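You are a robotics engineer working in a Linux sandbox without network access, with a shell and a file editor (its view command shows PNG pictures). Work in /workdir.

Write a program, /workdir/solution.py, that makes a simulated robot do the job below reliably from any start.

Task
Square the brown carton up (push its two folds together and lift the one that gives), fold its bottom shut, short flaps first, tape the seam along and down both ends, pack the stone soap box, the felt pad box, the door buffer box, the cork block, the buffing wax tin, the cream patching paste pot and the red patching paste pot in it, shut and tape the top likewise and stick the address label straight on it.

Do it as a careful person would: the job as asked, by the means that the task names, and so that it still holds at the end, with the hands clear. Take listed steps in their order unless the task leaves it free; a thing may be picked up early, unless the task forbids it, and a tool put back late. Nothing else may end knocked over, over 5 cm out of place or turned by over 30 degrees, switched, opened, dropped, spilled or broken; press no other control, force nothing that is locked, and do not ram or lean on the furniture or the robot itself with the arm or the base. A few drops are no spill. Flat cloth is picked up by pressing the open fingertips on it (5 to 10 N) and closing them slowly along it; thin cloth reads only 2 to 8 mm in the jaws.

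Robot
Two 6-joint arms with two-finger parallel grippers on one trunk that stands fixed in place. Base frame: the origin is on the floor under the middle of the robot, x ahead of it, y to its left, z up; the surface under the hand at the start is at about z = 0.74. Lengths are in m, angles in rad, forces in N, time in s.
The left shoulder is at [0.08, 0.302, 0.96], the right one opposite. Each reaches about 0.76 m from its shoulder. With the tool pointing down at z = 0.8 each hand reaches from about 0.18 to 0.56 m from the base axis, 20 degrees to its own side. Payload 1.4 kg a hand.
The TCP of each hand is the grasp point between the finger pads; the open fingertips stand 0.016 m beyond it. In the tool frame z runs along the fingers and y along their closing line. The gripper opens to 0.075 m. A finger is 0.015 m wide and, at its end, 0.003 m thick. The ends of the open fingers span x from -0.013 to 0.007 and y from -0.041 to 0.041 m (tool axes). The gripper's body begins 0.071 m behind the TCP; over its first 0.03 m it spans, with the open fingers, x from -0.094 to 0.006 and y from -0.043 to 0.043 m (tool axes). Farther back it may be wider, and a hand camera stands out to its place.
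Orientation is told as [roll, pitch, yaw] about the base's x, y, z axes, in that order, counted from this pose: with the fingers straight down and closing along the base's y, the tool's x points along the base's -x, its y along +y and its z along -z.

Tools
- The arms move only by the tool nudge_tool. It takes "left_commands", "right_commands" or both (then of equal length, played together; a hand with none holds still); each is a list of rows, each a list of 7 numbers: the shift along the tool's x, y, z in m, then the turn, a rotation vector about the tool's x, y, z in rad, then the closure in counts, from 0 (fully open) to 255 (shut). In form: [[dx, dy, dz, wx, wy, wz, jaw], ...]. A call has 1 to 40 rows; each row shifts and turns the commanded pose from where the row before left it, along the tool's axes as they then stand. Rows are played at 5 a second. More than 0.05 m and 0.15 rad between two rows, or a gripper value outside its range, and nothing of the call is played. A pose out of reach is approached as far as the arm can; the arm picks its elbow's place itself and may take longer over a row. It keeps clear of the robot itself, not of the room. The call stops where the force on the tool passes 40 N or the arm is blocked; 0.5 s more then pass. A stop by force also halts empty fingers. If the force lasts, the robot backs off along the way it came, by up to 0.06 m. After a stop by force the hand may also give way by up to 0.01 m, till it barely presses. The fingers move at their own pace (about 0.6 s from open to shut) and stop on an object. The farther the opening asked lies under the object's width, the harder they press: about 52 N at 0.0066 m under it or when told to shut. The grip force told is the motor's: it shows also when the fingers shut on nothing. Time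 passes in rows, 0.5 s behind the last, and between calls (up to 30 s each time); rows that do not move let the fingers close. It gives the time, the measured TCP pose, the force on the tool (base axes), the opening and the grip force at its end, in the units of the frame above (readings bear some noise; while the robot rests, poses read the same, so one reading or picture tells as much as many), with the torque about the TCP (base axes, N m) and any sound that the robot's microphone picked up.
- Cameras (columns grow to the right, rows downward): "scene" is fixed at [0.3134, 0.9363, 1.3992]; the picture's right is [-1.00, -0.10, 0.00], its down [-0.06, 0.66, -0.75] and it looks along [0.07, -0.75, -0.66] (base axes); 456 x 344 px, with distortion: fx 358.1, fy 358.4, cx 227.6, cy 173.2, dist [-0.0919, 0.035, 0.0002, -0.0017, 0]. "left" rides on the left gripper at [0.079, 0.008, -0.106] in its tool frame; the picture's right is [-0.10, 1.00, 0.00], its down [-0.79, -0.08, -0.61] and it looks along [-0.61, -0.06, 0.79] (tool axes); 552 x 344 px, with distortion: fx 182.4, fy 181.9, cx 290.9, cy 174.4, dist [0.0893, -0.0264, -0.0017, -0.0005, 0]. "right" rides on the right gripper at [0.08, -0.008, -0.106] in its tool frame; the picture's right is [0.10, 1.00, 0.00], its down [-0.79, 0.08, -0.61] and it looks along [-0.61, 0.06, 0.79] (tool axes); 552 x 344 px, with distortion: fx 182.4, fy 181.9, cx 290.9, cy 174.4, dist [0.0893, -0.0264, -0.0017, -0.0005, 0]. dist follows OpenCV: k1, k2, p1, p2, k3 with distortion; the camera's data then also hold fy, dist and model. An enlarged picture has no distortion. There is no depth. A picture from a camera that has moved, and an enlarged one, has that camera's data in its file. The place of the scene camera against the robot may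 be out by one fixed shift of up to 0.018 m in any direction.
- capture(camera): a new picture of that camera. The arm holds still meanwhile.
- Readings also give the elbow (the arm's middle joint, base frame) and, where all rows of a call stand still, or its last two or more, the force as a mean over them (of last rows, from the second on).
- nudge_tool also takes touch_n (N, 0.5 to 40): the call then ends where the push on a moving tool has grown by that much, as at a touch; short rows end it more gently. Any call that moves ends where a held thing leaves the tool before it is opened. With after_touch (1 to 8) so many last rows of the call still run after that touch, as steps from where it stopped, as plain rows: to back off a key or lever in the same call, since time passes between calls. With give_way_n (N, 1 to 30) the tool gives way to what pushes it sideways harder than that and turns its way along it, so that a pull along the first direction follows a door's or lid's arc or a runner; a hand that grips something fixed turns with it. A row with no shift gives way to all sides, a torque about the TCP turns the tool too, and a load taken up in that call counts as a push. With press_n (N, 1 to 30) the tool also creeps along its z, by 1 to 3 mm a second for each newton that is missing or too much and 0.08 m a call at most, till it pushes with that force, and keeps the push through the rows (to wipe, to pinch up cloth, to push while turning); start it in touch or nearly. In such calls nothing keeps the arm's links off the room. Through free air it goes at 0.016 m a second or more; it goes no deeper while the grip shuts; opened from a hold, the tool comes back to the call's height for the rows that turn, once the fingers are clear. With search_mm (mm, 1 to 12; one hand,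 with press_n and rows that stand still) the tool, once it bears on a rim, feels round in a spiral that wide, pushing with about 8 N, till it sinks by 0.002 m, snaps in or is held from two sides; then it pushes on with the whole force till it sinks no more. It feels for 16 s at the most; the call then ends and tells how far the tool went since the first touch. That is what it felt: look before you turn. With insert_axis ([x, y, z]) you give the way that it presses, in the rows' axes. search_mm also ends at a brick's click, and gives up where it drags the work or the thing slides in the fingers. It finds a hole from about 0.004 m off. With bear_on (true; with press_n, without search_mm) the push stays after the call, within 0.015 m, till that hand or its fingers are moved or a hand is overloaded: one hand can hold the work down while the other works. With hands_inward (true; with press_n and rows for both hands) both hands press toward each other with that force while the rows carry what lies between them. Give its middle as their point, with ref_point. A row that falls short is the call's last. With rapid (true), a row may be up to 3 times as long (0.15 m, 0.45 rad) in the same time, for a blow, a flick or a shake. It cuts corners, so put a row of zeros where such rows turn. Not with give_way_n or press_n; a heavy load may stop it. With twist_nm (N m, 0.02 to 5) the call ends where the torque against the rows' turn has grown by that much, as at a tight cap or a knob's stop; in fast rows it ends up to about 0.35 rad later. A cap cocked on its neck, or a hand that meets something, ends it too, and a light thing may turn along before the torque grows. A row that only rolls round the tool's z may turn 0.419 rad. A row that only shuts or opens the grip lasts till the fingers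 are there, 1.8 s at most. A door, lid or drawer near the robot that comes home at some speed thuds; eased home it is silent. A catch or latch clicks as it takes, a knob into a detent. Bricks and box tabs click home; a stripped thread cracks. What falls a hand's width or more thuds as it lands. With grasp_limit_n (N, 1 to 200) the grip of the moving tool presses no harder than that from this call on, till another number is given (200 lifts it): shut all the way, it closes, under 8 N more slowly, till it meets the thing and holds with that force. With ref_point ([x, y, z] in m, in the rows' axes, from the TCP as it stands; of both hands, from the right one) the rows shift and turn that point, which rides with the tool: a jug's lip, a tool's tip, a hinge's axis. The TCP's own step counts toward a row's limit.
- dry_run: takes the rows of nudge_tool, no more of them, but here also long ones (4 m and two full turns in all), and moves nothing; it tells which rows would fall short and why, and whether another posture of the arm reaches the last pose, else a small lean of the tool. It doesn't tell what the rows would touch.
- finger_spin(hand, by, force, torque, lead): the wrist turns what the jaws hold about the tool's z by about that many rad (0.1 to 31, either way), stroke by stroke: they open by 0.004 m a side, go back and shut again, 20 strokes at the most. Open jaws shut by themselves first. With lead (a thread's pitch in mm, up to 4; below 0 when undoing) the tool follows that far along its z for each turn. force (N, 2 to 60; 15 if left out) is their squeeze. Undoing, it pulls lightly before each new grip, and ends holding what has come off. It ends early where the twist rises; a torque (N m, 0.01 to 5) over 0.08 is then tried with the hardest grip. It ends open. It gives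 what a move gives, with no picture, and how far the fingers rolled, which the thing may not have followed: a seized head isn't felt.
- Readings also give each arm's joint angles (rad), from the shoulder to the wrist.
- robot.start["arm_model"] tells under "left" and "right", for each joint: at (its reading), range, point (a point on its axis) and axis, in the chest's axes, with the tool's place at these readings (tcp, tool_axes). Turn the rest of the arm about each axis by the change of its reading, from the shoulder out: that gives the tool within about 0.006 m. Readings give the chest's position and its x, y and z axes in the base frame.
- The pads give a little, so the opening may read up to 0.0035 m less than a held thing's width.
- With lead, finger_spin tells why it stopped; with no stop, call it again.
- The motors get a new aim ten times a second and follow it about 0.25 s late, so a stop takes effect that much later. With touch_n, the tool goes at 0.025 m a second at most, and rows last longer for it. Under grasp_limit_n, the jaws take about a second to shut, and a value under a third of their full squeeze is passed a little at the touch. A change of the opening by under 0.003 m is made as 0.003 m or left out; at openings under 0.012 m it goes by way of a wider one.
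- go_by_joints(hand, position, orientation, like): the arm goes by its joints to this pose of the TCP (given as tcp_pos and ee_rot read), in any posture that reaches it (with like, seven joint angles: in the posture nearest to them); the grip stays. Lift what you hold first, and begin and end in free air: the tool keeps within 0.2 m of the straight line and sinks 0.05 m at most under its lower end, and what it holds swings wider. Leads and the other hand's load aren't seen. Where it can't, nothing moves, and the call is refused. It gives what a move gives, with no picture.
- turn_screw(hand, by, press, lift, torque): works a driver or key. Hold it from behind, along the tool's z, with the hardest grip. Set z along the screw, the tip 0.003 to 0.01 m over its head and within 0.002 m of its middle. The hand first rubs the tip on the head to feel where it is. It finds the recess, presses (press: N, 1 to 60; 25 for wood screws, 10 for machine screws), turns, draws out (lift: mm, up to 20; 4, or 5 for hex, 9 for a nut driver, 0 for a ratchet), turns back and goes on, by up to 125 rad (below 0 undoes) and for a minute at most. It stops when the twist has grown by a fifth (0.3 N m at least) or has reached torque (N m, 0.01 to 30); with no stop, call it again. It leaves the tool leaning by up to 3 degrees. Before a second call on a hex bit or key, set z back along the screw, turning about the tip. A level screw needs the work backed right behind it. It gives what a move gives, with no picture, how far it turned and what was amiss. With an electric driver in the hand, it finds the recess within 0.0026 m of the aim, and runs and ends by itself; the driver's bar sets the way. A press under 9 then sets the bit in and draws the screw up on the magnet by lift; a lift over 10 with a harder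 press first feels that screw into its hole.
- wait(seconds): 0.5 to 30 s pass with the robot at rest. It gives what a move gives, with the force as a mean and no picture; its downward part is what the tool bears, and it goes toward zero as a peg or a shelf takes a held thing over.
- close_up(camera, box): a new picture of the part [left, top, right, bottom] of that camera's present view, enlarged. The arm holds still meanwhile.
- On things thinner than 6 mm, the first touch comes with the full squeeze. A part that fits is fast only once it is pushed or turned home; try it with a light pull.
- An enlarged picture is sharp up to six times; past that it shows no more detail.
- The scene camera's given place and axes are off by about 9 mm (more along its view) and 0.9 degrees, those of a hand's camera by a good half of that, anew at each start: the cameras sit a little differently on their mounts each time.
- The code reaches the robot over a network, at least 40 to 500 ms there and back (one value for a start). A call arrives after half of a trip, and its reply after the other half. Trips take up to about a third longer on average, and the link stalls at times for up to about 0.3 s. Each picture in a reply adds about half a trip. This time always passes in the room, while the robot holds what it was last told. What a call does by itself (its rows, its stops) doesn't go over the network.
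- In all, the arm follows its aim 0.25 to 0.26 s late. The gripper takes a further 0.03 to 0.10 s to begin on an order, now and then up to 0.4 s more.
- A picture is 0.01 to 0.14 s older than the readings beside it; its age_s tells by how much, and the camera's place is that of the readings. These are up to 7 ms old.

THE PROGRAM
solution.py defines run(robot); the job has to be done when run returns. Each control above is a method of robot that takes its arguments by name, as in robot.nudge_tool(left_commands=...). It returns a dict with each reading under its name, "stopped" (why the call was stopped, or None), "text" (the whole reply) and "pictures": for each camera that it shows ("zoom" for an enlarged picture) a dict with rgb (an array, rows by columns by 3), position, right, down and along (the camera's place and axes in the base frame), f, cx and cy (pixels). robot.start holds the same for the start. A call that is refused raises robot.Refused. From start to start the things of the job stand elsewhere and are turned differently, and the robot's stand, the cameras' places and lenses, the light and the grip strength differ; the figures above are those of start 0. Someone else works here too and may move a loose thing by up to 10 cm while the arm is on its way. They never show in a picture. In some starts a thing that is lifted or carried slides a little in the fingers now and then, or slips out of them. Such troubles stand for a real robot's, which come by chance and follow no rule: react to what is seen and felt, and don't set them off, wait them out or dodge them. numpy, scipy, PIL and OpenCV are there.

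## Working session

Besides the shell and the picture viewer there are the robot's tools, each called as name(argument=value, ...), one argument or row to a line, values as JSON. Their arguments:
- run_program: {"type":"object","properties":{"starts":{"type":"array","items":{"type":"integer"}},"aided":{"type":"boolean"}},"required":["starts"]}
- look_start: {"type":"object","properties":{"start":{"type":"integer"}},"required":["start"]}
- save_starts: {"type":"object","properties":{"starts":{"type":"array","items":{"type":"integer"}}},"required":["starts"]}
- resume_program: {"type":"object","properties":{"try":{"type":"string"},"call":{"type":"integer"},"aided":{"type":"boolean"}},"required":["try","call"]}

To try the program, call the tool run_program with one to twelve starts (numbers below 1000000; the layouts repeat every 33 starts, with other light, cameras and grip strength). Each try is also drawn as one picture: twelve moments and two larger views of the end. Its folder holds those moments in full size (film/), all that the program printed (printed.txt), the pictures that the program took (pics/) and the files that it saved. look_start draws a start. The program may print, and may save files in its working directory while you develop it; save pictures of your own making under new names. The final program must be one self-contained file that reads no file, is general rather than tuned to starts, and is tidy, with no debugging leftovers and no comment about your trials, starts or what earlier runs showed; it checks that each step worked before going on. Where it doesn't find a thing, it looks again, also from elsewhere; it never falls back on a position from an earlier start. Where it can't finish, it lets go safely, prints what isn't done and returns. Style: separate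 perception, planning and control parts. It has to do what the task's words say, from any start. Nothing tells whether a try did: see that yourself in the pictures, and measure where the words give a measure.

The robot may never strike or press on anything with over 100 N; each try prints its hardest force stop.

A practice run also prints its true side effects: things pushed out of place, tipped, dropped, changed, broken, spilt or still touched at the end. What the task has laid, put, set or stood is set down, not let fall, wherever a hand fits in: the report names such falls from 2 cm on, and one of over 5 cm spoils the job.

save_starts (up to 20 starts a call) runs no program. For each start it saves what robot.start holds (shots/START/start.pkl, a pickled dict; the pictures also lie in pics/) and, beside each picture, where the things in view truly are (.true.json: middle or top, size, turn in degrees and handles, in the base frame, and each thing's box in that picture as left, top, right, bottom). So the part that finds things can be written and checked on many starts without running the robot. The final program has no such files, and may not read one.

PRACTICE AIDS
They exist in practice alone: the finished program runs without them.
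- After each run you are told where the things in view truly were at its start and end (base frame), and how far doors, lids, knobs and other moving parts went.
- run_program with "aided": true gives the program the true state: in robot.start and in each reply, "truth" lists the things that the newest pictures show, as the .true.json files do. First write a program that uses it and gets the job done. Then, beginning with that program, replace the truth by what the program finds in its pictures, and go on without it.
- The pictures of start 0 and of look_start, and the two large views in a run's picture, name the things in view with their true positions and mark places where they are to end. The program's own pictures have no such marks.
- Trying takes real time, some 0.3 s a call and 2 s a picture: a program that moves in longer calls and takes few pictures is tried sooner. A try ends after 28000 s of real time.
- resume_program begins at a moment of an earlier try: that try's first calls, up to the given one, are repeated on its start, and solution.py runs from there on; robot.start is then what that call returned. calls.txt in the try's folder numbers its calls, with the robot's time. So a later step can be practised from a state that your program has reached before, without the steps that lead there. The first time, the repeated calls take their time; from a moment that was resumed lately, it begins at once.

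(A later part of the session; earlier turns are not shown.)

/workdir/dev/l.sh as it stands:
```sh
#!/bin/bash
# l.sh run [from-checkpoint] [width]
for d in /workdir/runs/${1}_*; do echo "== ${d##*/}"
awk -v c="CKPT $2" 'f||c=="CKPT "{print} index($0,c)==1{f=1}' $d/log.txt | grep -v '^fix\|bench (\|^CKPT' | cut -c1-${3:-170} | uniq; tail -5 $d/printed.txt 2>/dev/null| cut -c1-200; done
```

```bash
cd /workdir; dev/l.sh 087 01 150 | grep -v "still flat"
```

```text
== 087_start59
#113 push_folds 0 True z-0.9 [ 1 -5  0] s354 [ 8  8 11] s324 W=51.2 |[468, 74, 742] y-90 t0
#121 t=241 see<square_up bottom lying (469,75,0.0) s4 0.70/e0.60/v0.89 err(-6,-1,0.2) |[468, 68, 742] y-90 t0
#131 t=265 see<roll bottom  (447,-7,7.6) s1 0.60/e0.48/v0.83 0.23/e0.19/v0.84 err(-6,-4,-0.3) W=98.5 |[368, -23, 866] y-83 t90
#147 t=314 see<fold bottom  (448,-5,7.1) s1 l90 r90 0.73/e0.59/v0.85 err(-8,-4,0.2) lbf=94 rbf=92 |[368, -22, 866] y-83 t90
#155 t=334 see<slide_to bottom  (397,-17,31.2) s1 l90 r90 0.63/e0.50/v0.81 0.32/e0.22/v0.81 err(2,-0,3.1) lbf=93 rbf=92 |[332, -58, 866] y-56 t90
#164 t=355 see<slide_to bottom  (409,-12,38.1) s1 l90 r90 0.57/e0.45/v0.85 0.57/e0.45/v0.85 err(6,-6,0.1) lbf=93 rbf=92 |[341, -58, 866] y-52 t90
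  !! margin clamp 1823 right -0.02 [ 10.  72.  14.  86.  45. -48.]
#173 t=376 see<slide_to bottom  (408,-9,33.7) s1 l90 r90 0.62/e0.50/v0.84 0.62/e0.50/v0.84 err(3,-0,3.6) lbf=93 rbf=92 |[345, -53, 866] y-53 t90
  !! margin clamp 1823 right -0.02 [ 10.  72.  14.  86.  45. -48.]
#182 t=396 see<slide_to bottom  (406,-4,39.7) s1 l90 r90 0.66/e0.48/v0.85 0.66/e0.48/v0.85 err(-3,-7,-0.5) lbf=93 rbf=92 |[343, -60, 866] y-51 t90
FAILED 4 fold_shut Trouble("the carton can't be slid into place") 
== 087_start60
#90 push_folds 0 False z-0.4 [-2 28 11] s309 W=2.0 |[430, 54, 742] y-91 t0
#99 push_folds 0.002 False z-0.2 [-3 27 11] s310 W=2.0 |[430, 38, 742] y-90 t0
#114 push_folds -0.002 True z-0.6 [ 1 -2 -2] s355 [ 3 12 15] s321 W=53.8 |[437, 54, 744] y-90 t1
#122 t=221 see<square_up bottom lying (434,51,-0.2) s2 0.82/e0.65/v0.92 err(-2,4,0.5) |[438, 49, 742] y-90 t0
#132 t=242 see<roll bottom  (391,-9,-3.1) s7 0.69/e0.57/v0.81 0.22/e0.18/v0.84 err(-11,1,-0.6) W=99.8 |[314, -15, 866] y-94 t90
#140 t=258 see<slide_to bottom  (414,11,13.8) s7 0.61/e0.47/v0.89 0.52/e0.46/v0.84 err(-13,0,-0.5) |[343, -19, 866] y-77 t90
#157 t=304 see<fold bottom  (413,17,14.9) s7 l88 r91 0.67/e0.45/v0.92 err(-7,1,0.4) lbf=94 rbf=94 |[342, -9, 866] y-75 t90
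#166 t=323 see<slide_to bottom  (419,-20,48.5) s7 l88 r91 0.49/e0.38/v0.91 0.48/e0.39/v0.90 0.51/e0.48/v0.88 0.49/e0.38/v0.91 err(-16,-4,0.8) lbf=94 r
  !! margin clamp 1823 right -0.06 [ 13.  71.  14.  91.  51. -43.]
#175 t=342 see<slide_to bottom  (409,-29,56.1) s7 l88 r91 0.50/e0.47/v0.88 0.50/e0.47/v0.88 err(-14,-7,1.3) lbf=93 rbf=94 |[375, -108, 866] y-33 t90
  !! margin clamp 1823 right -0.13 [ 14.  72.  14.  95.  53. -47.]
#184 t=360 see<slide_to bottom  (419,-23,47.9) s7 l88 r91 0.50/e0.48/v0.89 0.50/e0.48/v0.89 err(-13,-3,1.5) lbf=93 rbf=93 |[377, -92, 866] y-41 t90
  !! margin clamp 1823 right -0.01 [ 13.  69.  19.  89.  51. -43.]
#193 t=378 see<slide_to bottom  (418,-20,48.2) s7 l88 r91 0.48/e0.38/v0.91 0.50/e0.47/v0.88 err(-16,-5,1.1) lbf=93 rbf=93 |[377, -92, 866] y-41 t90
FAILED 4 fold_shut Trouble("the carton can't be slid into place") 
== 087_start62
#89 push_folds 0 True z-1.4 [ 0  0 -1] s351 [ 5 13 12] s318 W=53.3 |[467, 82, 745] y-90 t2
#97 t=173 see<square_up bottom lying (464,79,0.4) s3 0.75/e0.63/v0.91 err(-4,3,0.7) |[467, 75, 742] y-89 t0
#107 t=195 see<roll bottom lying (404,-15,-12.2) s3 0.28/e0.15/v0.83 0.42/e0.23/v0.86 0.34/e0.21/v0.80 0.70/e0.51/v0.83 err(11,4,0.3) W=85.1 |[410, -5
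#120 t=222 see<roll bottom  (397,28,24.5) s1 0.40/e0.38/v0.85 0.25/e0.22/v0.80 0.43/e0.41/v0.77 0.24/e0.23/v0.89 0.51/e0.47/v0.87 0.20/e0.22/v0.95 err
#129 t=239 see<slide_to bottom  (412,19,20.4) s1 0.51/e0.45/v0.86 0.51/e0.45/v0.85 err(-1,1,0.7) W=75.6 |[342, -9, 866] y-69 t90
FAILED 4 fold_shut Trouble("the carton can't be made out")  0.26/e0.25/v0.93 0.32/e0.21/v0.75 0.26/e0.22/v0.86 0.48/e0.43/v0.87 0.22/e0.22/v0.90 0.39/
== 087_start65
#94 push_folds 0 True z-0.9 [ 2 -4 -2] s354 [10 12 15] s319 W=53.7 |[448, 71, 743] y-92 t0
#102 t=213 see<square_up bottom lying (443,60,-0.2) s-0 0.78/e0.62/v0.92 err(-2,3,0.4) |[446, 58, 742] y-90 t0
    #108 heard thud
#112 t=236 see<roll bottom lying (339,-47,-6.3) s0 0.23/e0.11/v0.85 0.31/e0.16/v0.89 0.34/e0.26/v0.85 0.76/e0.55/v0.80 err(15,1,-0.5) W=86.3 |[342, -3
#124 t=267 see<roll bottom  (396,22,23.9) s-1 0.44/e0.40/v0.87 0.33/e0.33/v0.77 0.44/e0.40/v0.86 0.35/e0.34/v0.76 0.58/e0.52/v0.87 0.25/e0.22/v0.95 er
#133 t=286 see<slide_to bottom  (415,1,15.0) s-1 0.68/e0.57/v0.86 0.68/e0.57/v0.86 err(-0,2,-0.7) |[343, -17, 866] y-76 t90
#150 t=336 see<fold bottom  (417,-0,14.8) s-1 l69 r91 0.77/e0.59/v0.90 err(4,1,0.5) lbf=94 rbf=94 |[343, -16, 866] y-75 t90
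#162 t=378 see<fold bottom  (418,-0,14.6) s-1 l69 r92 0.78/e0.59/v0.90 err(5,1,0.6) lbf=95 rbf=94 |[344, -15, 866] y-75 t90
#175 t=421 see<fold bottom  (418,2,14.8) s-1 l68 r91 0.74/e0.56/v0.90 err(3,1,0.4) lbf=95 rbf=94 |[344, -15, 866] y-75 t90
FAILED 4 fold_shut Trouble("the flaps don't stay where they are bent") 
```

```bash
cd /workdir; ls; ls src dev; wc -l src/*; cat solution.py
```

```text
dev
pics
runs
shots
solution.py
src
start0
tmp
dev:
__pycache__
aligned.pkl
build.py
cal2.py
cal3.py
cal4.py
cal5.py
cal6.py
calib_fit.py
calib_study.py
calposes.pkl
cam0.py
cf.py
ctl0.py
ctl1.py
dbg.py
dbg_old.py
dry.py
dryall.py
drys.py
ds.py
ed.py
fr_fit.py
gen_cal.py
gen_cal2.py
job.py
kin.py
kp_fit.py
l.sh
lay.py
layouts.py
lg.sh
mos.py
ortho_all.py
ov.py
plot_lay.py
s_d1.py
s_d2.py
s_gun.py
s_lab.py
s_look.py
s_one.py
s_one2.py
s_pack.py
s_pack2.py
s_pack3.py
s_pack4.py
s_roll.py
s_t5.py
s_t6.py
s_t7.py
s_t8.py
s_tape.py
s_tape2.py
s_tape3.py
s_tape4.py
search_gun.py
servo_fit.py
t.py
t1.py
t2.py
t3.py
t4.py
t5.py
t6.py
t7.py
t8.py
t_align.py
t_bench.py
t_cart.py
t_cork.py
t_det.py
tp.py

src:
00_head.py
10_geometry.py
15_things.py
20_control.py
30_calibration.py
40_eyes.py
50_planning.py
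60_job.py
70_flow.py
    16 src/00_head.py
   205 src/10_geometry.py
   158 src/15_things.py
   272 src/20_control.py
   198 src/30_calibration.py
   415 src/40_eyes.py
   427 src/50_planning.py
   312 src/60_job.py
   322 src/70_flow.py
  2325 total
import sys; sys.path.insert(0,'/workdir/dev')
from dbg import *
def run(robot):
    steps(robot,0,7)
```

```bash
cd /workdir; cat src/00_head.py src/10_geometry.py src/15_things.py
```

```text
"""Square a flat carton up, shut and tape its bottom, pack it, shut and tape its top and label it.

The file has five parts:
  geometry    small helpers, the arm's kinematics and the sizes of the things
  control     moving the two soft arms to true poses, and taking pictures
  perception  calibrating the arms on the bench's grain and finding the things in pictures
  planning    hand poses for each step and free places on the bench
  the job     the steps in their order, each checked before the next
"""
import itertools

import cv2
import numpy as np
from scipy.spatial.distance import cdist
from scipy.spatial.transform import Rotation

# ======================================================================================================================
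# Geometry
# ======================================================================================================================

X, Y, Z = np.eye(3)
ZERO = np.zeros(3)
HANDS = ('left', 'right')
SIDE = {'left': 1.0, 'right': -1.0}
BENCH = 0.74

# The arm: joint ranges, link lengths, and the TCP as seen from the wrist's centre (tool axes).
LIMITS = np.array([[-2.583, 3.019], [-1.535, 2.059], [0.035, 3.054], [-1.535, 1.535], [0.035, 3.106], [-2.059, 2.059]])
UPPER, FORE, FORE_RISE, WRIST = 0.264, float(np.hypot(0.245, 0.06)), float(np.arctan2(0.06, 0.245)), 0.074
HAND = np.array([0.044, 0.0, 0.1663])
TIP = np.array([0.0, 0.0, 0.016])
CAMERA = np.array([0.08, 0.0, -0.106])
CAMERA_CUBE = np.array([0.088, 0.0, -0.124])
FINGER_END = np.array([0.0065, 0.003, 0.0])      # half the size of the shut fingers' end
OPEN = 0.075
DOWN = np.diag([-1.0, 1.0, -1.0])


def rad(degrees):
    return np.radians(degrees)


def sind(degrees):
    return np.sin(np.radians(degrees))


def cosd(degrees):
    return np.cos(np.radians(degrees))


def tand(degrees):
    return np.tan(np.radians(degrees))


def wrap(degrees, period=360.0):
    return (degrees + period / 2) % period - period / 2


def norm(v):
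    return float(np.linalg.norm(v))


def unit(v):
    v = np.asarray(v, float)
    return v / np.linalg.norm(v)


def cross(a, b):
    return np.array([a[1] * b[2] - a[2] * b[1], a[2] * b[0] - a[0] * b[2], a[0] * b[1] - a[1] * b[0]])


def about_x(angle):
    c, s = np.cos(angle), np.sin(angle)
    return np.array([[1, 0, 0], [0, c, -s], [0, s, c]])


def about_y(angle):
    c, s = np.cos(angle), np.sin(angle)
    return np.array([[c, 0, s], [0, 1, 0], [-s, 0, c]])


def about_z(angle):
    c, s = np.cos(angle), np.sin(angle)
    return np.array([[c, -s, 0], [s, c, 0], [0, 0, 1]])


def turned(vector):
    return Rotation.from_rotvec(vector).as_matrix()


def rotvec(matrix):
    return Rotation.from_matrix(matrix).as_rotvec()


def angle_between(a, b):
    return float(np.arccos(np.clip(((a * b).sum() - 1) / 2, -1, 1)))


def heading(degrees):
    return np.array([cosd(degrees), sind(degrees), 0.0])


def bearing(v):
    return float(np.degrees(np.arctan2(v[1], v[0])))


def at_height(point, z):
    return np.array([point[0], point[1], z])


def facing(yaw=0.0, pitch=0.0, roll=0.0, spin=0.0):
    """Tool axes from degrees: fingers down, then pitched along the heading yaw and rolled to its left."""
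    return about_z(rad(yaw)) @ about_y(-rad(pitch)) @ about_x(rad(roll)) @ about_z(rad(spin)) @ DOWN


def pointing(along, camera_side):
    """Tool axes with the fingers along one direction and the camera as near to another as can be."""
    z = unit(along)
    x = unit(camera_side - z * (z @ camera_side))
    return np.column_stack([x, cross(z, x), z])


def with_point(point, axes, local=TIP):
    """The tool pose that puts a point of the tool (by default the fingertips' middle) on a point of the room."""
    return np.asarray(point, float) - axes @ local, axes


def shifted(pose, by):
    return pose[0] + by, pose[1]


def between(a, b, part):
    return a[0] + (b[0] - a[0]) * part, turned(rotvec(b[1] @ a[1].T) * part) @ a[1]


def shoulder_of(hand):
    return np.array([0.06, 0.3 * SIDE[hand], 0.96])


def chain(hand, q):
    """The pivots and axes of the six joints, and the tool pose."""
    s = SIDE[hand]
    base = about_z(-s * q[0])
    shoulder = shoulder_of(hand) + base[:, 0] * 0.02
    elbow = shoulder + (base @ about_y(q[1]))[:, 2] * UPPER
    wrist = elbow + base @ about_y(q[1] + q[2] - np.pi / 2) @ [0.245, 0, 0.06]
    pitched = base @ about_y(q[1] + q[2] + q[3] - np.pi / 2)
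    centre = wrist + pitched[:, 0] * WRIST
    swung = pitched @ about_z(s * (q[4] - np.pi / 2))
    axes = swung @ about_x(-s * q[5]) @ np.array([[0, 0, 1.0], [0, 1, 0], [-1, 0, 0]])
    pivots = np.array([shoulder_of(hand), shoulder, elbow, wrist, centre, centre])
    joint_axes = np.array([-s * Z, base[:, 1], base[:, 1], base[:, 1], s * pitched[:, 2], -s * swung[:, 0]])
    return pivots, joint_axes, (centre + axes @ HAND, axes)


def solve_arm(hand, pose):
    """Elbow-up joint angles for a tool pose, and their least margin to a limit (below zero: out of reach)."""
    s = SIDE[hand]
    centre = pose[0] - pose[1] @ HAND - shoulder_of(hand)
    yaw = np.arctan2(centre[1], centre[0])
    local = about_z(-yaw) @ pose[1]
    swing = np.arcsin(np.clip(local[1, 2], -1, 1))
    pitch = np.arctan2(-local[2, 2], local[0, 2])
    if pitch < -np.pi / 2:
        pitch += 2 * np.pi
    rest = (about_y(pitch) @ about_z(swing)).T @ local
    out = np.hypot(centre[0], centre[1]) - 0.02 - WRIST * np.cos(pitch)
    up = centre[2] + WRIST * np.sin(pitch)
    slack = UPPER + FORE - np.hypot(out, up)
    span = np.clip(np.hypot(out, up), 0.03, UPPER + FORE - 1e-6)
    lift = np.arctan2(out, up) - np.arccos((UPPER ** 2 + span ** 2 - FORE ** 2) / (2 * UPPER * span))
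    bend = np.pi - np.arccos((UPPER ** 2 + FORE ** 2 - span ** 2) / (2 * UPPER * FORE)) + FORE_RISE
    q = np.array([-s * yaw, lift, bend, pitch - lift - bend + np.pi / 2, np.pi / 2 + s * swing,
                  -s * np.arctan2(rest[2, 1], rest[1, 1])])
    return q, float(min(np.min(q - LIMITS[:, 0]), np.min(LIMITS[:, 1] - q), slack * 10))


def reach_margin(hand, pose):
    return solve_arm(hand, pose)[1]


def joint_torques(hand, q, loads=()):
    """The moment about each joint of the arm's own weight, and that of forces [(force, tool point)] it exerts."""
    pivots, joint_axes, (tcp, axes) = chain(hand, q)
    masses = [(1, 1.47, (pivots[1] + pivots[2]) / 2), (2, 0.98, (pivots[2] + pivots[3]) / 2),
              (3, 0.47, (pivots[3] + pivots[4]) / 2), (4, 0.4, pivots[4] + axes[:, 2] * 0.02),
              (5, 0.7, pivots[4] + axes @ [0.01, 0, 0.09])]
    weight = np.zeros(6)
    for j in range(1, 6):
        lever = sum(mass * (middle - pivots[j]) for link, mass, middle in masses if link >= j)
        weight[j] = 9.81 * (lever[0] * joint_axes[j][1] - lever[1] * joint_axes[j][0])
    exerted = np.zeros(6)
    for force, point in loads:
        exerted += np.cross(joint_axes, tcp + axes @ point - pivots) @ force
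    return weight, exerted


def hand_hull(opening):
    """Balls (tool point, radius) that cover the fingers, the gripper's body and the camera."""
    balls = [(*CAMERA_CUBE, 0.02), (0.045, 0, -0.11, 0.01), (-0.045, 0, -0.125, 0.042)]
    half = opening / 2
    for side in (-1, 1):
        balls += [(0, side * (half + 0.002), 0.011, 0.005), (-0.008, side * (half + 0.004), -0.012, 0.01),
                  (-0.03, side * (half + 0.004), -0.025, 0.01), (-0.008, side * (half + 0.01), -0.045, 0.014),
                  (-0.05, side * (half + 0.01), -0.047, 0.014), (-0.078, side * (half + 0.014), -0.066, 0.014),
                  (-0.008, side * (half + 0.014), -0.07, 0.014), (-0.008, side * 0.03, -0.08, 0.014),
                  (-0.082, side * 0.03, -0.08, 0.014)]
    return np.array(balls)


def arm_balls(hand, pose, hull):
    """Middles and radii of balls that cover the hand, the wrist with its motor, the forearm and the elbow."""
    pivots, joint_axes, _ = chain(hand, solve_arm(hand, pose)[0])
    elbow, wrist, centre = pivots[2:5]
    crook = wrist + turned(joint_axes[1] * FORE_RISE) @ unit(elbow - wrist) * 0.245
    links = [centre, centre + joint_axes[4] * SIDE[hand] * 0.06, wrist, (2 * wrist + crook) / 3, (wrist + 2 * crook) / 3,
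             crook, elbow]
    return (np.vstack([pose[0] + hull[:, :3] @ pose[1].T, links]),
            np.append(hull[:, 3], [0.045, 0.04, 0.045, 0.045, 0.045, 0.055, 0.055]))


# The carton: half the distances between its walls' middles, and its other sizes.
HALF_LENGTH, HALF_WIDTH, WALL, FLAP, CARD = 0.112, 0.0765, 0.101, 0.0755, 0.0035
END_WALL = 0.15
SHORT_FLAPS, LONG_FLAPS = ('left', 'right'), ('far', 'near')
RIM = {'bottom': BENCH + 0.1765, 'top': BENCH + 0.1045}           # the long flaps' hinges while that end is up
SHORT_DROP = 0.004                                                # the short flaps' hinges lie that much lower
FLAT_HALF, FLAT_TOP = 0.185, BENCH + 0.011                        # the flat carton
FLAT_WALL = 0.075                                                 # how far left of its middle is that of its lower long wall

# The tape gun lying on its side, as (left, far) from its roll's middle; far is from the handle to the roll.
HANDLE_LEFT, HANDLE_HEIGHT, GUN_HEIGHT = -0.027, BENCH + 0.025, BENCH + 0.029
CARRY_GRIP, WORK_GRIP = -0.10, -0.085
ROLLER_AT, ROLLER = (-0.060, 0.107), 0.0115
ROLL, HUB, ROLL_TOP = 0.054, 0.036, BENCH + 0.053
GUN_WEIGHT, GOOD_WEIGHT = 4.0, 0.8
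TAIL = 0.055                                                      # how far the tape runs down each end

# The label on its feeder, whose middle lies beyond the label's.
LABEL_LENGTH, LABEL_WIDTH, FEEDER_TOP, FEEDER_BEYOND = 0.114, 0.076, BENCH + 0.075, 0.0265

# The bench, and the leaflet that leans back on it.
BENCH_HALF, BOARD_LENGTH, BOARD_LEAN, BOARD_TOP = 0.654, 0.42, 0.135, BENCH + 0.265


class Place:
    """A place on the bench with a heading: far is along it, left is across it."""

    def __init__(self, centre, yaw):
        self.centre, self.yaw = at_height(centre, BENCH), float(yaw)
        self.far, self.left = heading(yaw), heading(yaw + 90)

    def at(self, left=0.0, far=0.0, z=BENCH):
        return at_height(self.centre + self.left * left + self.far * far, z)

    def moved(self, left=0.0, far=0.0):
        return Place(self.at(left, far), self.yaw)

    def near(self, other, distance, degrees, period=360):
        return norm(other.centre - self.centre) < distance and abs(wrap(other.yaw - self.yaw, period)) < degrees

    def toward(self, other, part):
        return Place(self.centre + (other.centre - self.centre) * part, self.yaw + wrap(other.yaw - self.yaw) * part)


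class Block:
    """An upright box on the bench that the arms keep clear of; its upright edges may be rounded."""

    def __init__(self, place, half_left, half_far, top, rounding=0.0):
        self.place, self.half, self.top, self.rounding = place, np.array([half_left, half_far]), top, rounding

    def level_distances(self, points):
        offsets = points - self.place.centre
        beyond = np.abs(np.stack([offsets @ self.place.left, offsets @ self.place.far], -1)) - self.half + self.rounding
        return np.linalg.norm(np.maximum(beyond, 0), axis=-1) + np.minimum(beyond.max(-1), 0) - self.rounding

    def distances(self, points):
        level, up = self.level_distances(points), points[..., 2] - self.top
        return np.hypot(np.maximum(level, 0), np.maximum(up, 0)) + np.minimum(np.maximum(level, up), 0)


class Board(Block):
    """The leaflet: its face leans back from its lower edge."""

    def __init__(self, edge):
        super().__init__(edge.moved(0, 0.095), BOARD_LENGTH / 2, 0.1, BOARD_TOP)
        self.front = min(edge.at(side * BOARD_LENGTH / 2)[0] for side in (-1, 1))

    def distances(self, points):
        back = np.interp(points[..., 2:], [BENCH, BOARD_TOP], [0, 0.85 * BOARD_LEAN])
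        return super().distances(points - self.place.far * back)


class Carton:
    """The squared carton. Its open end is up or, while it lies, toward the robot.

    end is 'bottom' or 'top': which that end is. Its flaps' angles are counted inward from straight."""

    def __init__(self, place, end, lying, **angles):
        self.place, self.end, self.lying = place, end, lying
        self.angles = {'shear': 0.0, 'left': 0.0, 'right': 0.0, 'far': 0.0, 'near': 0.0, **angles}

    def changed(self, place=None, **angles):
        return Carton(place or self.place, self.end, self.lying, **{**self.angles, **angles})

    def near_edge(self):
        return -FLAP - WALL / 2 if self.lying else -HALF_WIDTH - CARD / 2

    def bears(self):
        """How hard it is clamped: while it is an open tube, more would squash it flat again."""
        if self.end == 'bottom':
            return 7 if self.angles['left'] > 45 else 5
        return 7 if self.lying else 9

    def block(self):
        if self.lying:
            return Block(self.place, HALF_LENGTH + 0.005, WALL / 2 + FLAP, BENCH + 2 * HALF_WIDTH + CARD)
        flaps = [self.angles[name] for name in SHORT_FLAPS + LONG_FLAPS]
        return Block(self.place, HALF_LENGTH + 0.004 + FLAP * sind(max(0, -min(flaps))), HALF_WIDTH + 0.004,
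                     RIM[self.end] + CARD + FLAP * max(0, *cosd(flaps)))

    def panels(self):
        """Each wall and flap: its name, its corners (far, left, z), and which of its edges show."""
        far, left = HALF_WIDTH + 0.001, HALF_LENGTH + 0.001
        skew = far * tand(self.angles['shear'])
        ring = np.array([(far, left + skew, 0), (far, skew - left, 0), (-far, -left - skew, 0), (-far, left - skew, 0)])
        rim, panels = RIM[self.end], []
        for i, name in enumerate(('far', 'right', 'near', 'left')):
            a, b, angle = ring[i], ring[(i + 1) % 4], self.angles[name]
            hinge, bent = Z * (rim - SHORT_DROP * (i % 2)), abs(angle) > 15
            flap = FLAP * (Z * cosd(angle) + unit(cross(b - a, Z)) * sind(angle))
            panels.append(('wall', [a + Z * BENCH, b + Z * BENCH, b + hinge, a + hinge], (0, 1, 2, 3) if bent else (0, 1, 3)))
            panels.append((name, [a + hinge, b + hinge, b + hinge + flap, a + hinge + flap], (1, 2, 3)))
        if self.lying:
            panels = [(name, [(rim - WALL / 2 - z, y, BENCH + far + 0.001 + x) for x, y, z in corners], edges)
                      for name, corners, edges in panels]
        elif self.end == 'top':
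            panels.append(('floor', ring + Z * (BENCH + 0.004), ()))
        return panels


class Good:
    """One of the things to pack. Its place's heading is along its length."""

    def __init__(self, name, colour, length, width, height):
        self.name, self.colour, self.round = name, colour, length == width
        self.length, self.width, self.height = length, width, height

    def __str__(self):
        return self.name

    def block(self, place):
        return Block(place, self.width / 2, self.length / 2, BENCH + self.height, self.round * self.width / 2)

    def outline(self, place, z):
        turns = np.arange(0, 360, 15) if self.round else (45, 135, 225, 315)
        size = 0.5 if self.round else 0.5 ** 0.5
        return np.array([place.at(size * self.width * sind(turn), size * self.length * cosd(turn), z) for turn in turns])


SOAP, FELT, BUFFERS, CORK, TIN, CREAM_POT, RED_POT = GOODS = [
    Good('stone soap box', 'blue', 0.075, 0.048, 0.028), Good('felt pad box', 'green', 0.062, 0.045, 0.032),
    Good('door buffer box', 'white', 0.055, 0.04, 0.025), Good('cork block', 'cork', 0.07, 0.045, 0.026),
    Good('buffing wax tin', 'yellow', 0.054, 0.054, 0.03), Good('cream patching paste pot', 'cream', 0.046, 0.046, 0.04),
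    Good('red patching paste pot', 'clay', 0.046, 0.046, 0.04)]
TRUNK = Block(Place(ZERO, 0), 0.38, 0.14, 0.93)


def block_of(thing, place):
    """The block that a good, the 'flat' carton, the 'gun' or the 'label' on its feeder takes up."""
    if thing == 'flat':
        return Block(place, FLAT_HALF, WALL / 2 + FLAP, FLAT_TOP - 0.003)
    if thing == 'gun':
        return Block(place.moved(-0.008, -0.036), 0.063, 0.154, ROLL_TOP + 0.005, 0.03)
    if thing == 'label':
        return Block(place.moved(0, FEEDER_BEYOND - 0.012), 0.06, 0.073, FEEDER_TOP)
    return thing.block(place)
```

```bash
cd /workdir; cat src/20_control.py
```

```text
# ======================================================================================================================
# Control
# ======================================================================================================================

FRICTION_LAG = rad([0.25, 0.15, 0.3, 0.7, 0.55, 0.55])      # how far each motor trails its aim,
LOAD_LAG = rad([0.05, 0.08, 0.1, 0.1, 0.1, 0.1])            # and how much more for each N m that it bears
MOTOR_STIFFNESS = np.array([80, 80, 80, 10, 10, 10.0])      # N m / rad
FULL_GRIP = 200


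class Trouble(Exception):
    """A step that didn't work and couldn't be put right."""


class Stopped(Trouble):
    """A move that was cut short."""


class Dropped(Stopped):
    """The held thing has left the hand."""


class View:
    """One picture with its camera's lens and place."""

    def __init__(self, picture, camera):
        self.camera = camera
        self.rgb = np.ascontiguousarray(picture['rgb'])
        self.position = np.array(picture['position'], float)
        u, _, v = np.linalg.svd(np.array([picture['right'], picture['down'], picture['along']], float).T)
        self.axes = u @ v
        self.lens = np.array([[picture['f'], 0, picture['cx']], [0, picture.get('fy', picture['f']), picture['cy']],
                              [0, 0, 1.0]])
        self.distortion = np.array(picture.get('dist', np.zeros(5)), float)
        self.joints = self.loads = self.opening = self.tool = self.other_arm = None

    def pixels(self, local):
        depth = np.maximum(local[..., 2], 1e-4)
        x, y = local[..., 0] / depth, local[..., 1] / depth
        r2 = np.minimum(x * x + y * y, 3.6)
        k1, k2, p1, p2, k3 = self.distortion
        gain = 1 + r2 * (k1 + r2 * (k2 + r2 * k3))
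        u = x * gain + 2 * p1 * x * y + p2 * (r2 + 2 * x * x)
        v = y * gain + p1 * (r2 + 2 * y * y) + 2 * p2 * x * y
        return np.stack([self.lens[0, 0] * u + self.lens[0, 2], self.lens[1, 1] * v + self.lens[1, 2]], -1)

    def project(self, points):
        return self.pixels((np.asarray(points, float) - self.position) @ self.axes)

    def local_rays(self, pixels):
        pixels = np.asarray(pixels, float).reshape(-1, 1, 2)
        flat = cv2.undistortPointsIter(pixels, self.lens, self.distortion, None, None, (3, 30, 1e-8)).reshape(-1, 2)
        return np.column_stack([flat, np.ones(len(flat))])

    def on_level(self, pixels, z):
        rays = self.local_rays(pixels) @ self.axes.T
        return self.position + rays * ((z - self.position[2]) / rays[:, 2])[:, None]

    def sample(self, points, image=None, smooth=cv2.INTER_LINEAR):
        """The picture (or an image of its size) at a 2-D array of points of the room; zero outside the view."""
        pixels = self.project(points).astype(np.float32)
        pixels[(points - self.position) @ self.axes[:, 2] < 0.01] = -10
        return cv2.remap(self.rgb if image is None else image, pixels[..., 0], pixels[..., 1], smooth)


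class Arm:
    """One arm: how its readings differ from the truth, and what it was last told."""

    def __init__(self, hand, start):
        self.hand = hand
        self.offset = np.zeros(6)
        self.give = rad([0.0, 0.02, 0.17, 0.08, 0.0, 0.12])
        self.play = np.zeros(6)
        self.aim = self.read_pose(start)
        camera = View(start['pictures'][hand], hand)
        self.mount = self.aim[1].T @ (camera.position - self.aim[0]), self.aim[1].T @ camera.axes
        self.goal = self.aim
        self.lag, self.trim = np.zeros(6), np.zeros(6)
        self.opening = OPEN
        self.push, self.push_point = ZERO, TIP
        self.carried = []

    def read_pose(self, reply):
        axes = Rotation.from_euler('xyz', reply[self.hand + '_ee_rot']).as_matrix() @ DOWN
        return np.array(reply[self.hand + '_tcp_pos'], float), axes

    def read_joints(self, reply):
        return (solve_arm(self.hand, self.read_pose(reply))[0] + np.delete(reply[self.hand + '_joint angles'], 2)) / 2

    def loads(self):
        return [(self.push, self.push_point)] + self.carried

    def bending(self, q, loads):
        """True joint angles less the read ones, the moment on each joint, and the loads' share of the motors' torque."""
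        weight, exerted = joint_torques(self.hand, q, loads)
        moment = weight - exerted
        return self.offset + self.give * moment + self.play * np.tanh(moment / 0.05), moment, exerted

    def true_pose(self, q, loads):
        return chain(self.hand, q + self.bending(q, loads)[0])[2]

    def place_camera(self, view):
        view.tool = position, axes = self.true_pose(view.joints, view.loads)
        view.position, view.axes = position + axes @ self.mount[0], axes @ self.mount[1]

    def row_to(self, pose):
        """The nudge_tool row that brings the tool to a true pose, allowing for sag, friction and the loads."""
        q = solve_arm(self.hand, pose)[0]
        self.lag = np.clip(self.lag + (q - solve_arm(self.hand, self.goal)[0]) / 0.003, -1, 1)
        bending, moment, exerted = self.bending(q, self.loads())
        aim = q - bending + self.lag * (FRICTION_LAG + LOAD_LAG * np.abs(moment)) + self.trim + exerted / MOTOR_STIFFNESS
        position, axes = chain(self.hand, np.clip(aim, LIMITS[:, 0] + 0.015, LIMITS[:, 1] - 0.015))[2]
        shift, turn = self.aim[1].T @ (position - self.aim[0]), rotvec(self.aim[1].T @ axes)
        part = min(1.0, 0.0495 / (norm(shift) + 1e-9), 0.149 / (norm(turn) + 1e-9))
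        shift, turn = shift * part, turn * part
        self.aim = self.aim[0] + self.aim[1] @ shift, self.aim[1] @ turned(turn)
        self.goal = pose
        return [*map(float, shift), *map(float, turn), int(np.clip(round(255 * (1 - self.opening / OPEN)), 0, 255))]


def swing_poses(hand, start, goal, step, turn):
    """Through free air: the TCP goes straight while the wrist turns the way that its joints allow."""
    first, last = solve_arm(hand, start)[0], solve_arm(hand, goal)[0]

    def at(part):
        by_joints = chain(hand, first + (last - first) * part)[2]
        straight = start[0] + (goal[0] - start[0]) * part
        for blend in (1.0, 0.66, 0.33):
            found = by_joints[0] + (straight - by_joints[0]) * blend, by_joints[1]
            if reach_margin(hand, found) > 0.04:
                return found
        return by_joints

    marks = [start] + [at(part) for part in np.linspace(0, 1, 13)[1:-1]] + [goal]
    cost = np.cumsum([0] + [max(norm(b[0] - a[0]) / step, angle_between(a[1], b[1]) / turn, 1e-6)
                            for a, b in zip(marks, marks[1:])])
    rows = int(np.ceil(cost[-1]))
    places = np.interp(np.arange(1, rows + 1) / rows * cost[-1], cost, np.arange(len(marks)))
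    lower = np.minimum(places.astype(int), len(marks) - 2)
    return [between(marks[i], marks[i + 1], place - i) for i, place in zip(lower, places)]


class Path:
    """A way for one hand, row by row; each row is (pose, opening, push)."""

    def __init__(self, arm):
        self.hand = arm.hand
        self.pose, self.opening, self.push = arm.goal, arm.opening, arm.push
        self.rows = []

    def through(self, poses, opening=None, push=None):
        """Rows at these poses, over which the push changes evenly; a new opening is asked for at once."""
        first = self.push
        self.opening = self.opening if opening is None else opening
        self.push = first if push is None else np.asarray(push, float)
        for i, pose in enumerate(poses):
            self.rows.append((pose, self.opening, first + (self.push - first) * (i + 1) / len(poses)))
        self.pose = poses[-1]
        return self

    def line(self, pose, step=0.03, turn=0.11, rows=1, **changes):
        pose = np.asarray(pose[0], float), pose[1]
        rows = max(rows, int(np.ceil(norm(pose[0] - self.pose[0]) / step)),
                   int(np.ceil(angle_between(pose[1], self.pose[1]) / turn)))
        return self.through([between(self.pose, pose, (i + 1) / rows) for i in range(rows)], **changes)

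    def by(self, shift, **options):
        return self.line(shifted(self.pose, shift), **options)

    def hold(self, rows=1, **changes):
        return self.through([self.pose] * rows, **changes)

    def swing(self, pose, step=0.04, **changes):
        return self.through(swing_poses(self.hand, self.pose, (np.asarray(pose[0], float), pose[1]), step, 0.135), **changes)


class Rig:
    """The robot, spoken to in true poses."""

    def __init__(self, robot):
        self.robot = robot
        self.reply = robot.start
        self.arms = {hand: Arm(hand, robot.start) for hand in HANDS}
        self.lenses = {camera: View(picture, camera) for camera, picture in robot.start['pictures'].items()}

    def call(self, tool, **arguments):
        reply = getattr(self.robot, tool)(**arguments)
        if 'left_tcp_pos' in reply:
            self.reply = reply
        return reply

    def pose(self, hand):
        arm = self.arms[hand]
        return arm.true_pose(arm.read_joints(self.reply), arm.loads())

    def tip(self, hand):
        position, axes = self.pose(hand)
        return position + axes @ TIP

    def miss(self, hand):
        """Where the fingertips are, less where they are meant to be."""
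        goal = self.arms[hand].goal
        return self.tip(hand) - goal[0] - goal[1] @ TIP

    def width(self, hand):
        return self.reply[hand + '_gripper_width']

    def path(self, hand):
        return Path(self.arms[hand])

    def play(self, *paths, **options):
        """Play the paths together. Raises Stopped where they are cut short."""
        length = max(len(path.rows) for path in paths) + 1
        calls = int(np.ceil(length / 40))
        for rows in np.array_split(np.arange(length), calls):
            commands = {}
            for path in paths:
                arm = self.arms[path.hand]
                commands[path.hand + '_commands'] = out = []
                for i in rows:
                    pose, arm.opening, arm.push = path.rows[min(i, len(path.rows) - 1)]
                    out.append(arm.row_to(pose))
            reply = self.call('nudge_tool', **commands, **options)
            short = [text for key, text in reply.items() if 'out of reach' in key]
            if reply['stopped'] or short:
                for path in paths:
                    self.start_afresh(path.hand)
                reason = reply['stopped'] or f'out of reach: {short[0]}'
                raise (Dropped if 'left the tool' in reason else Stopped)(reason)

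    def start_afresh(self, hand):
        """After a call that was cut short, the robot's aim is where the hand stands."""
        arm = self.arms[hand]
        arm.aim, arm.push = arm.read_pose(self.reply), ZERO
        arm.lag, arm.trim = np.zeros(6), np.zeros(6)
        arm.goal = self.pose(hand)

    def settle(self, *hands, tolerance=0.002, tries=2):
        """In free air: correct what is left between the pose asked for and the pose read."""
        for _ in range(tries):
            off = [hand for hand in hands if norm(self.miss(hand)) > tolerance]
            if not off:
                return
            for hand in off:
                arm = self.arms[hand]
                error = solve_arm(hand, arm.goal)[0] - solve_arm(hand, self.pose(hand))[0]
                large = np.abs(error) > 0.002
                arm.trim = arm.trim + np.where(large & (np.sign(error) * arm.lag > 0.9), 0.8 * error, 0)
                arm.lag = np.where(large, np.sign(error), arm.lag)
            self.play(*[self.path(hand).hold() for hand in off])

    def wait(self, seconds):
        self.call('wait', seconds=seconds)

    def look(self, camera, box=None):
        """A new picture, or an enlarged part [left, top, right, bottom] of the camera's view."""
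        if box is None:
            view = View(self.call('capture', camera=camera)['pictures'][camera], camera)
        else:
            view = View(self.call('close_up', camera=camera, box=[int(v) for v in box])['pictures']['zoom'], camera)
        return self.placed(view) if camera in HANDS else view

    def placed(self, view):
        """A hand camera's view, given the place that this camera truly has now."""
        hand, other = view.camera, HANDS[view.camera == 'left']
        arm = self.arms[hand]
        view.joints, view.loads, view.opening = arm.read_joints(self.reply), arm.loads(), self.width(hand)
        view.other_arm = arm_balls(other, self.pose(other), hand_hull(self.width(other)))
        arm.place_camera(view)
        return view
```

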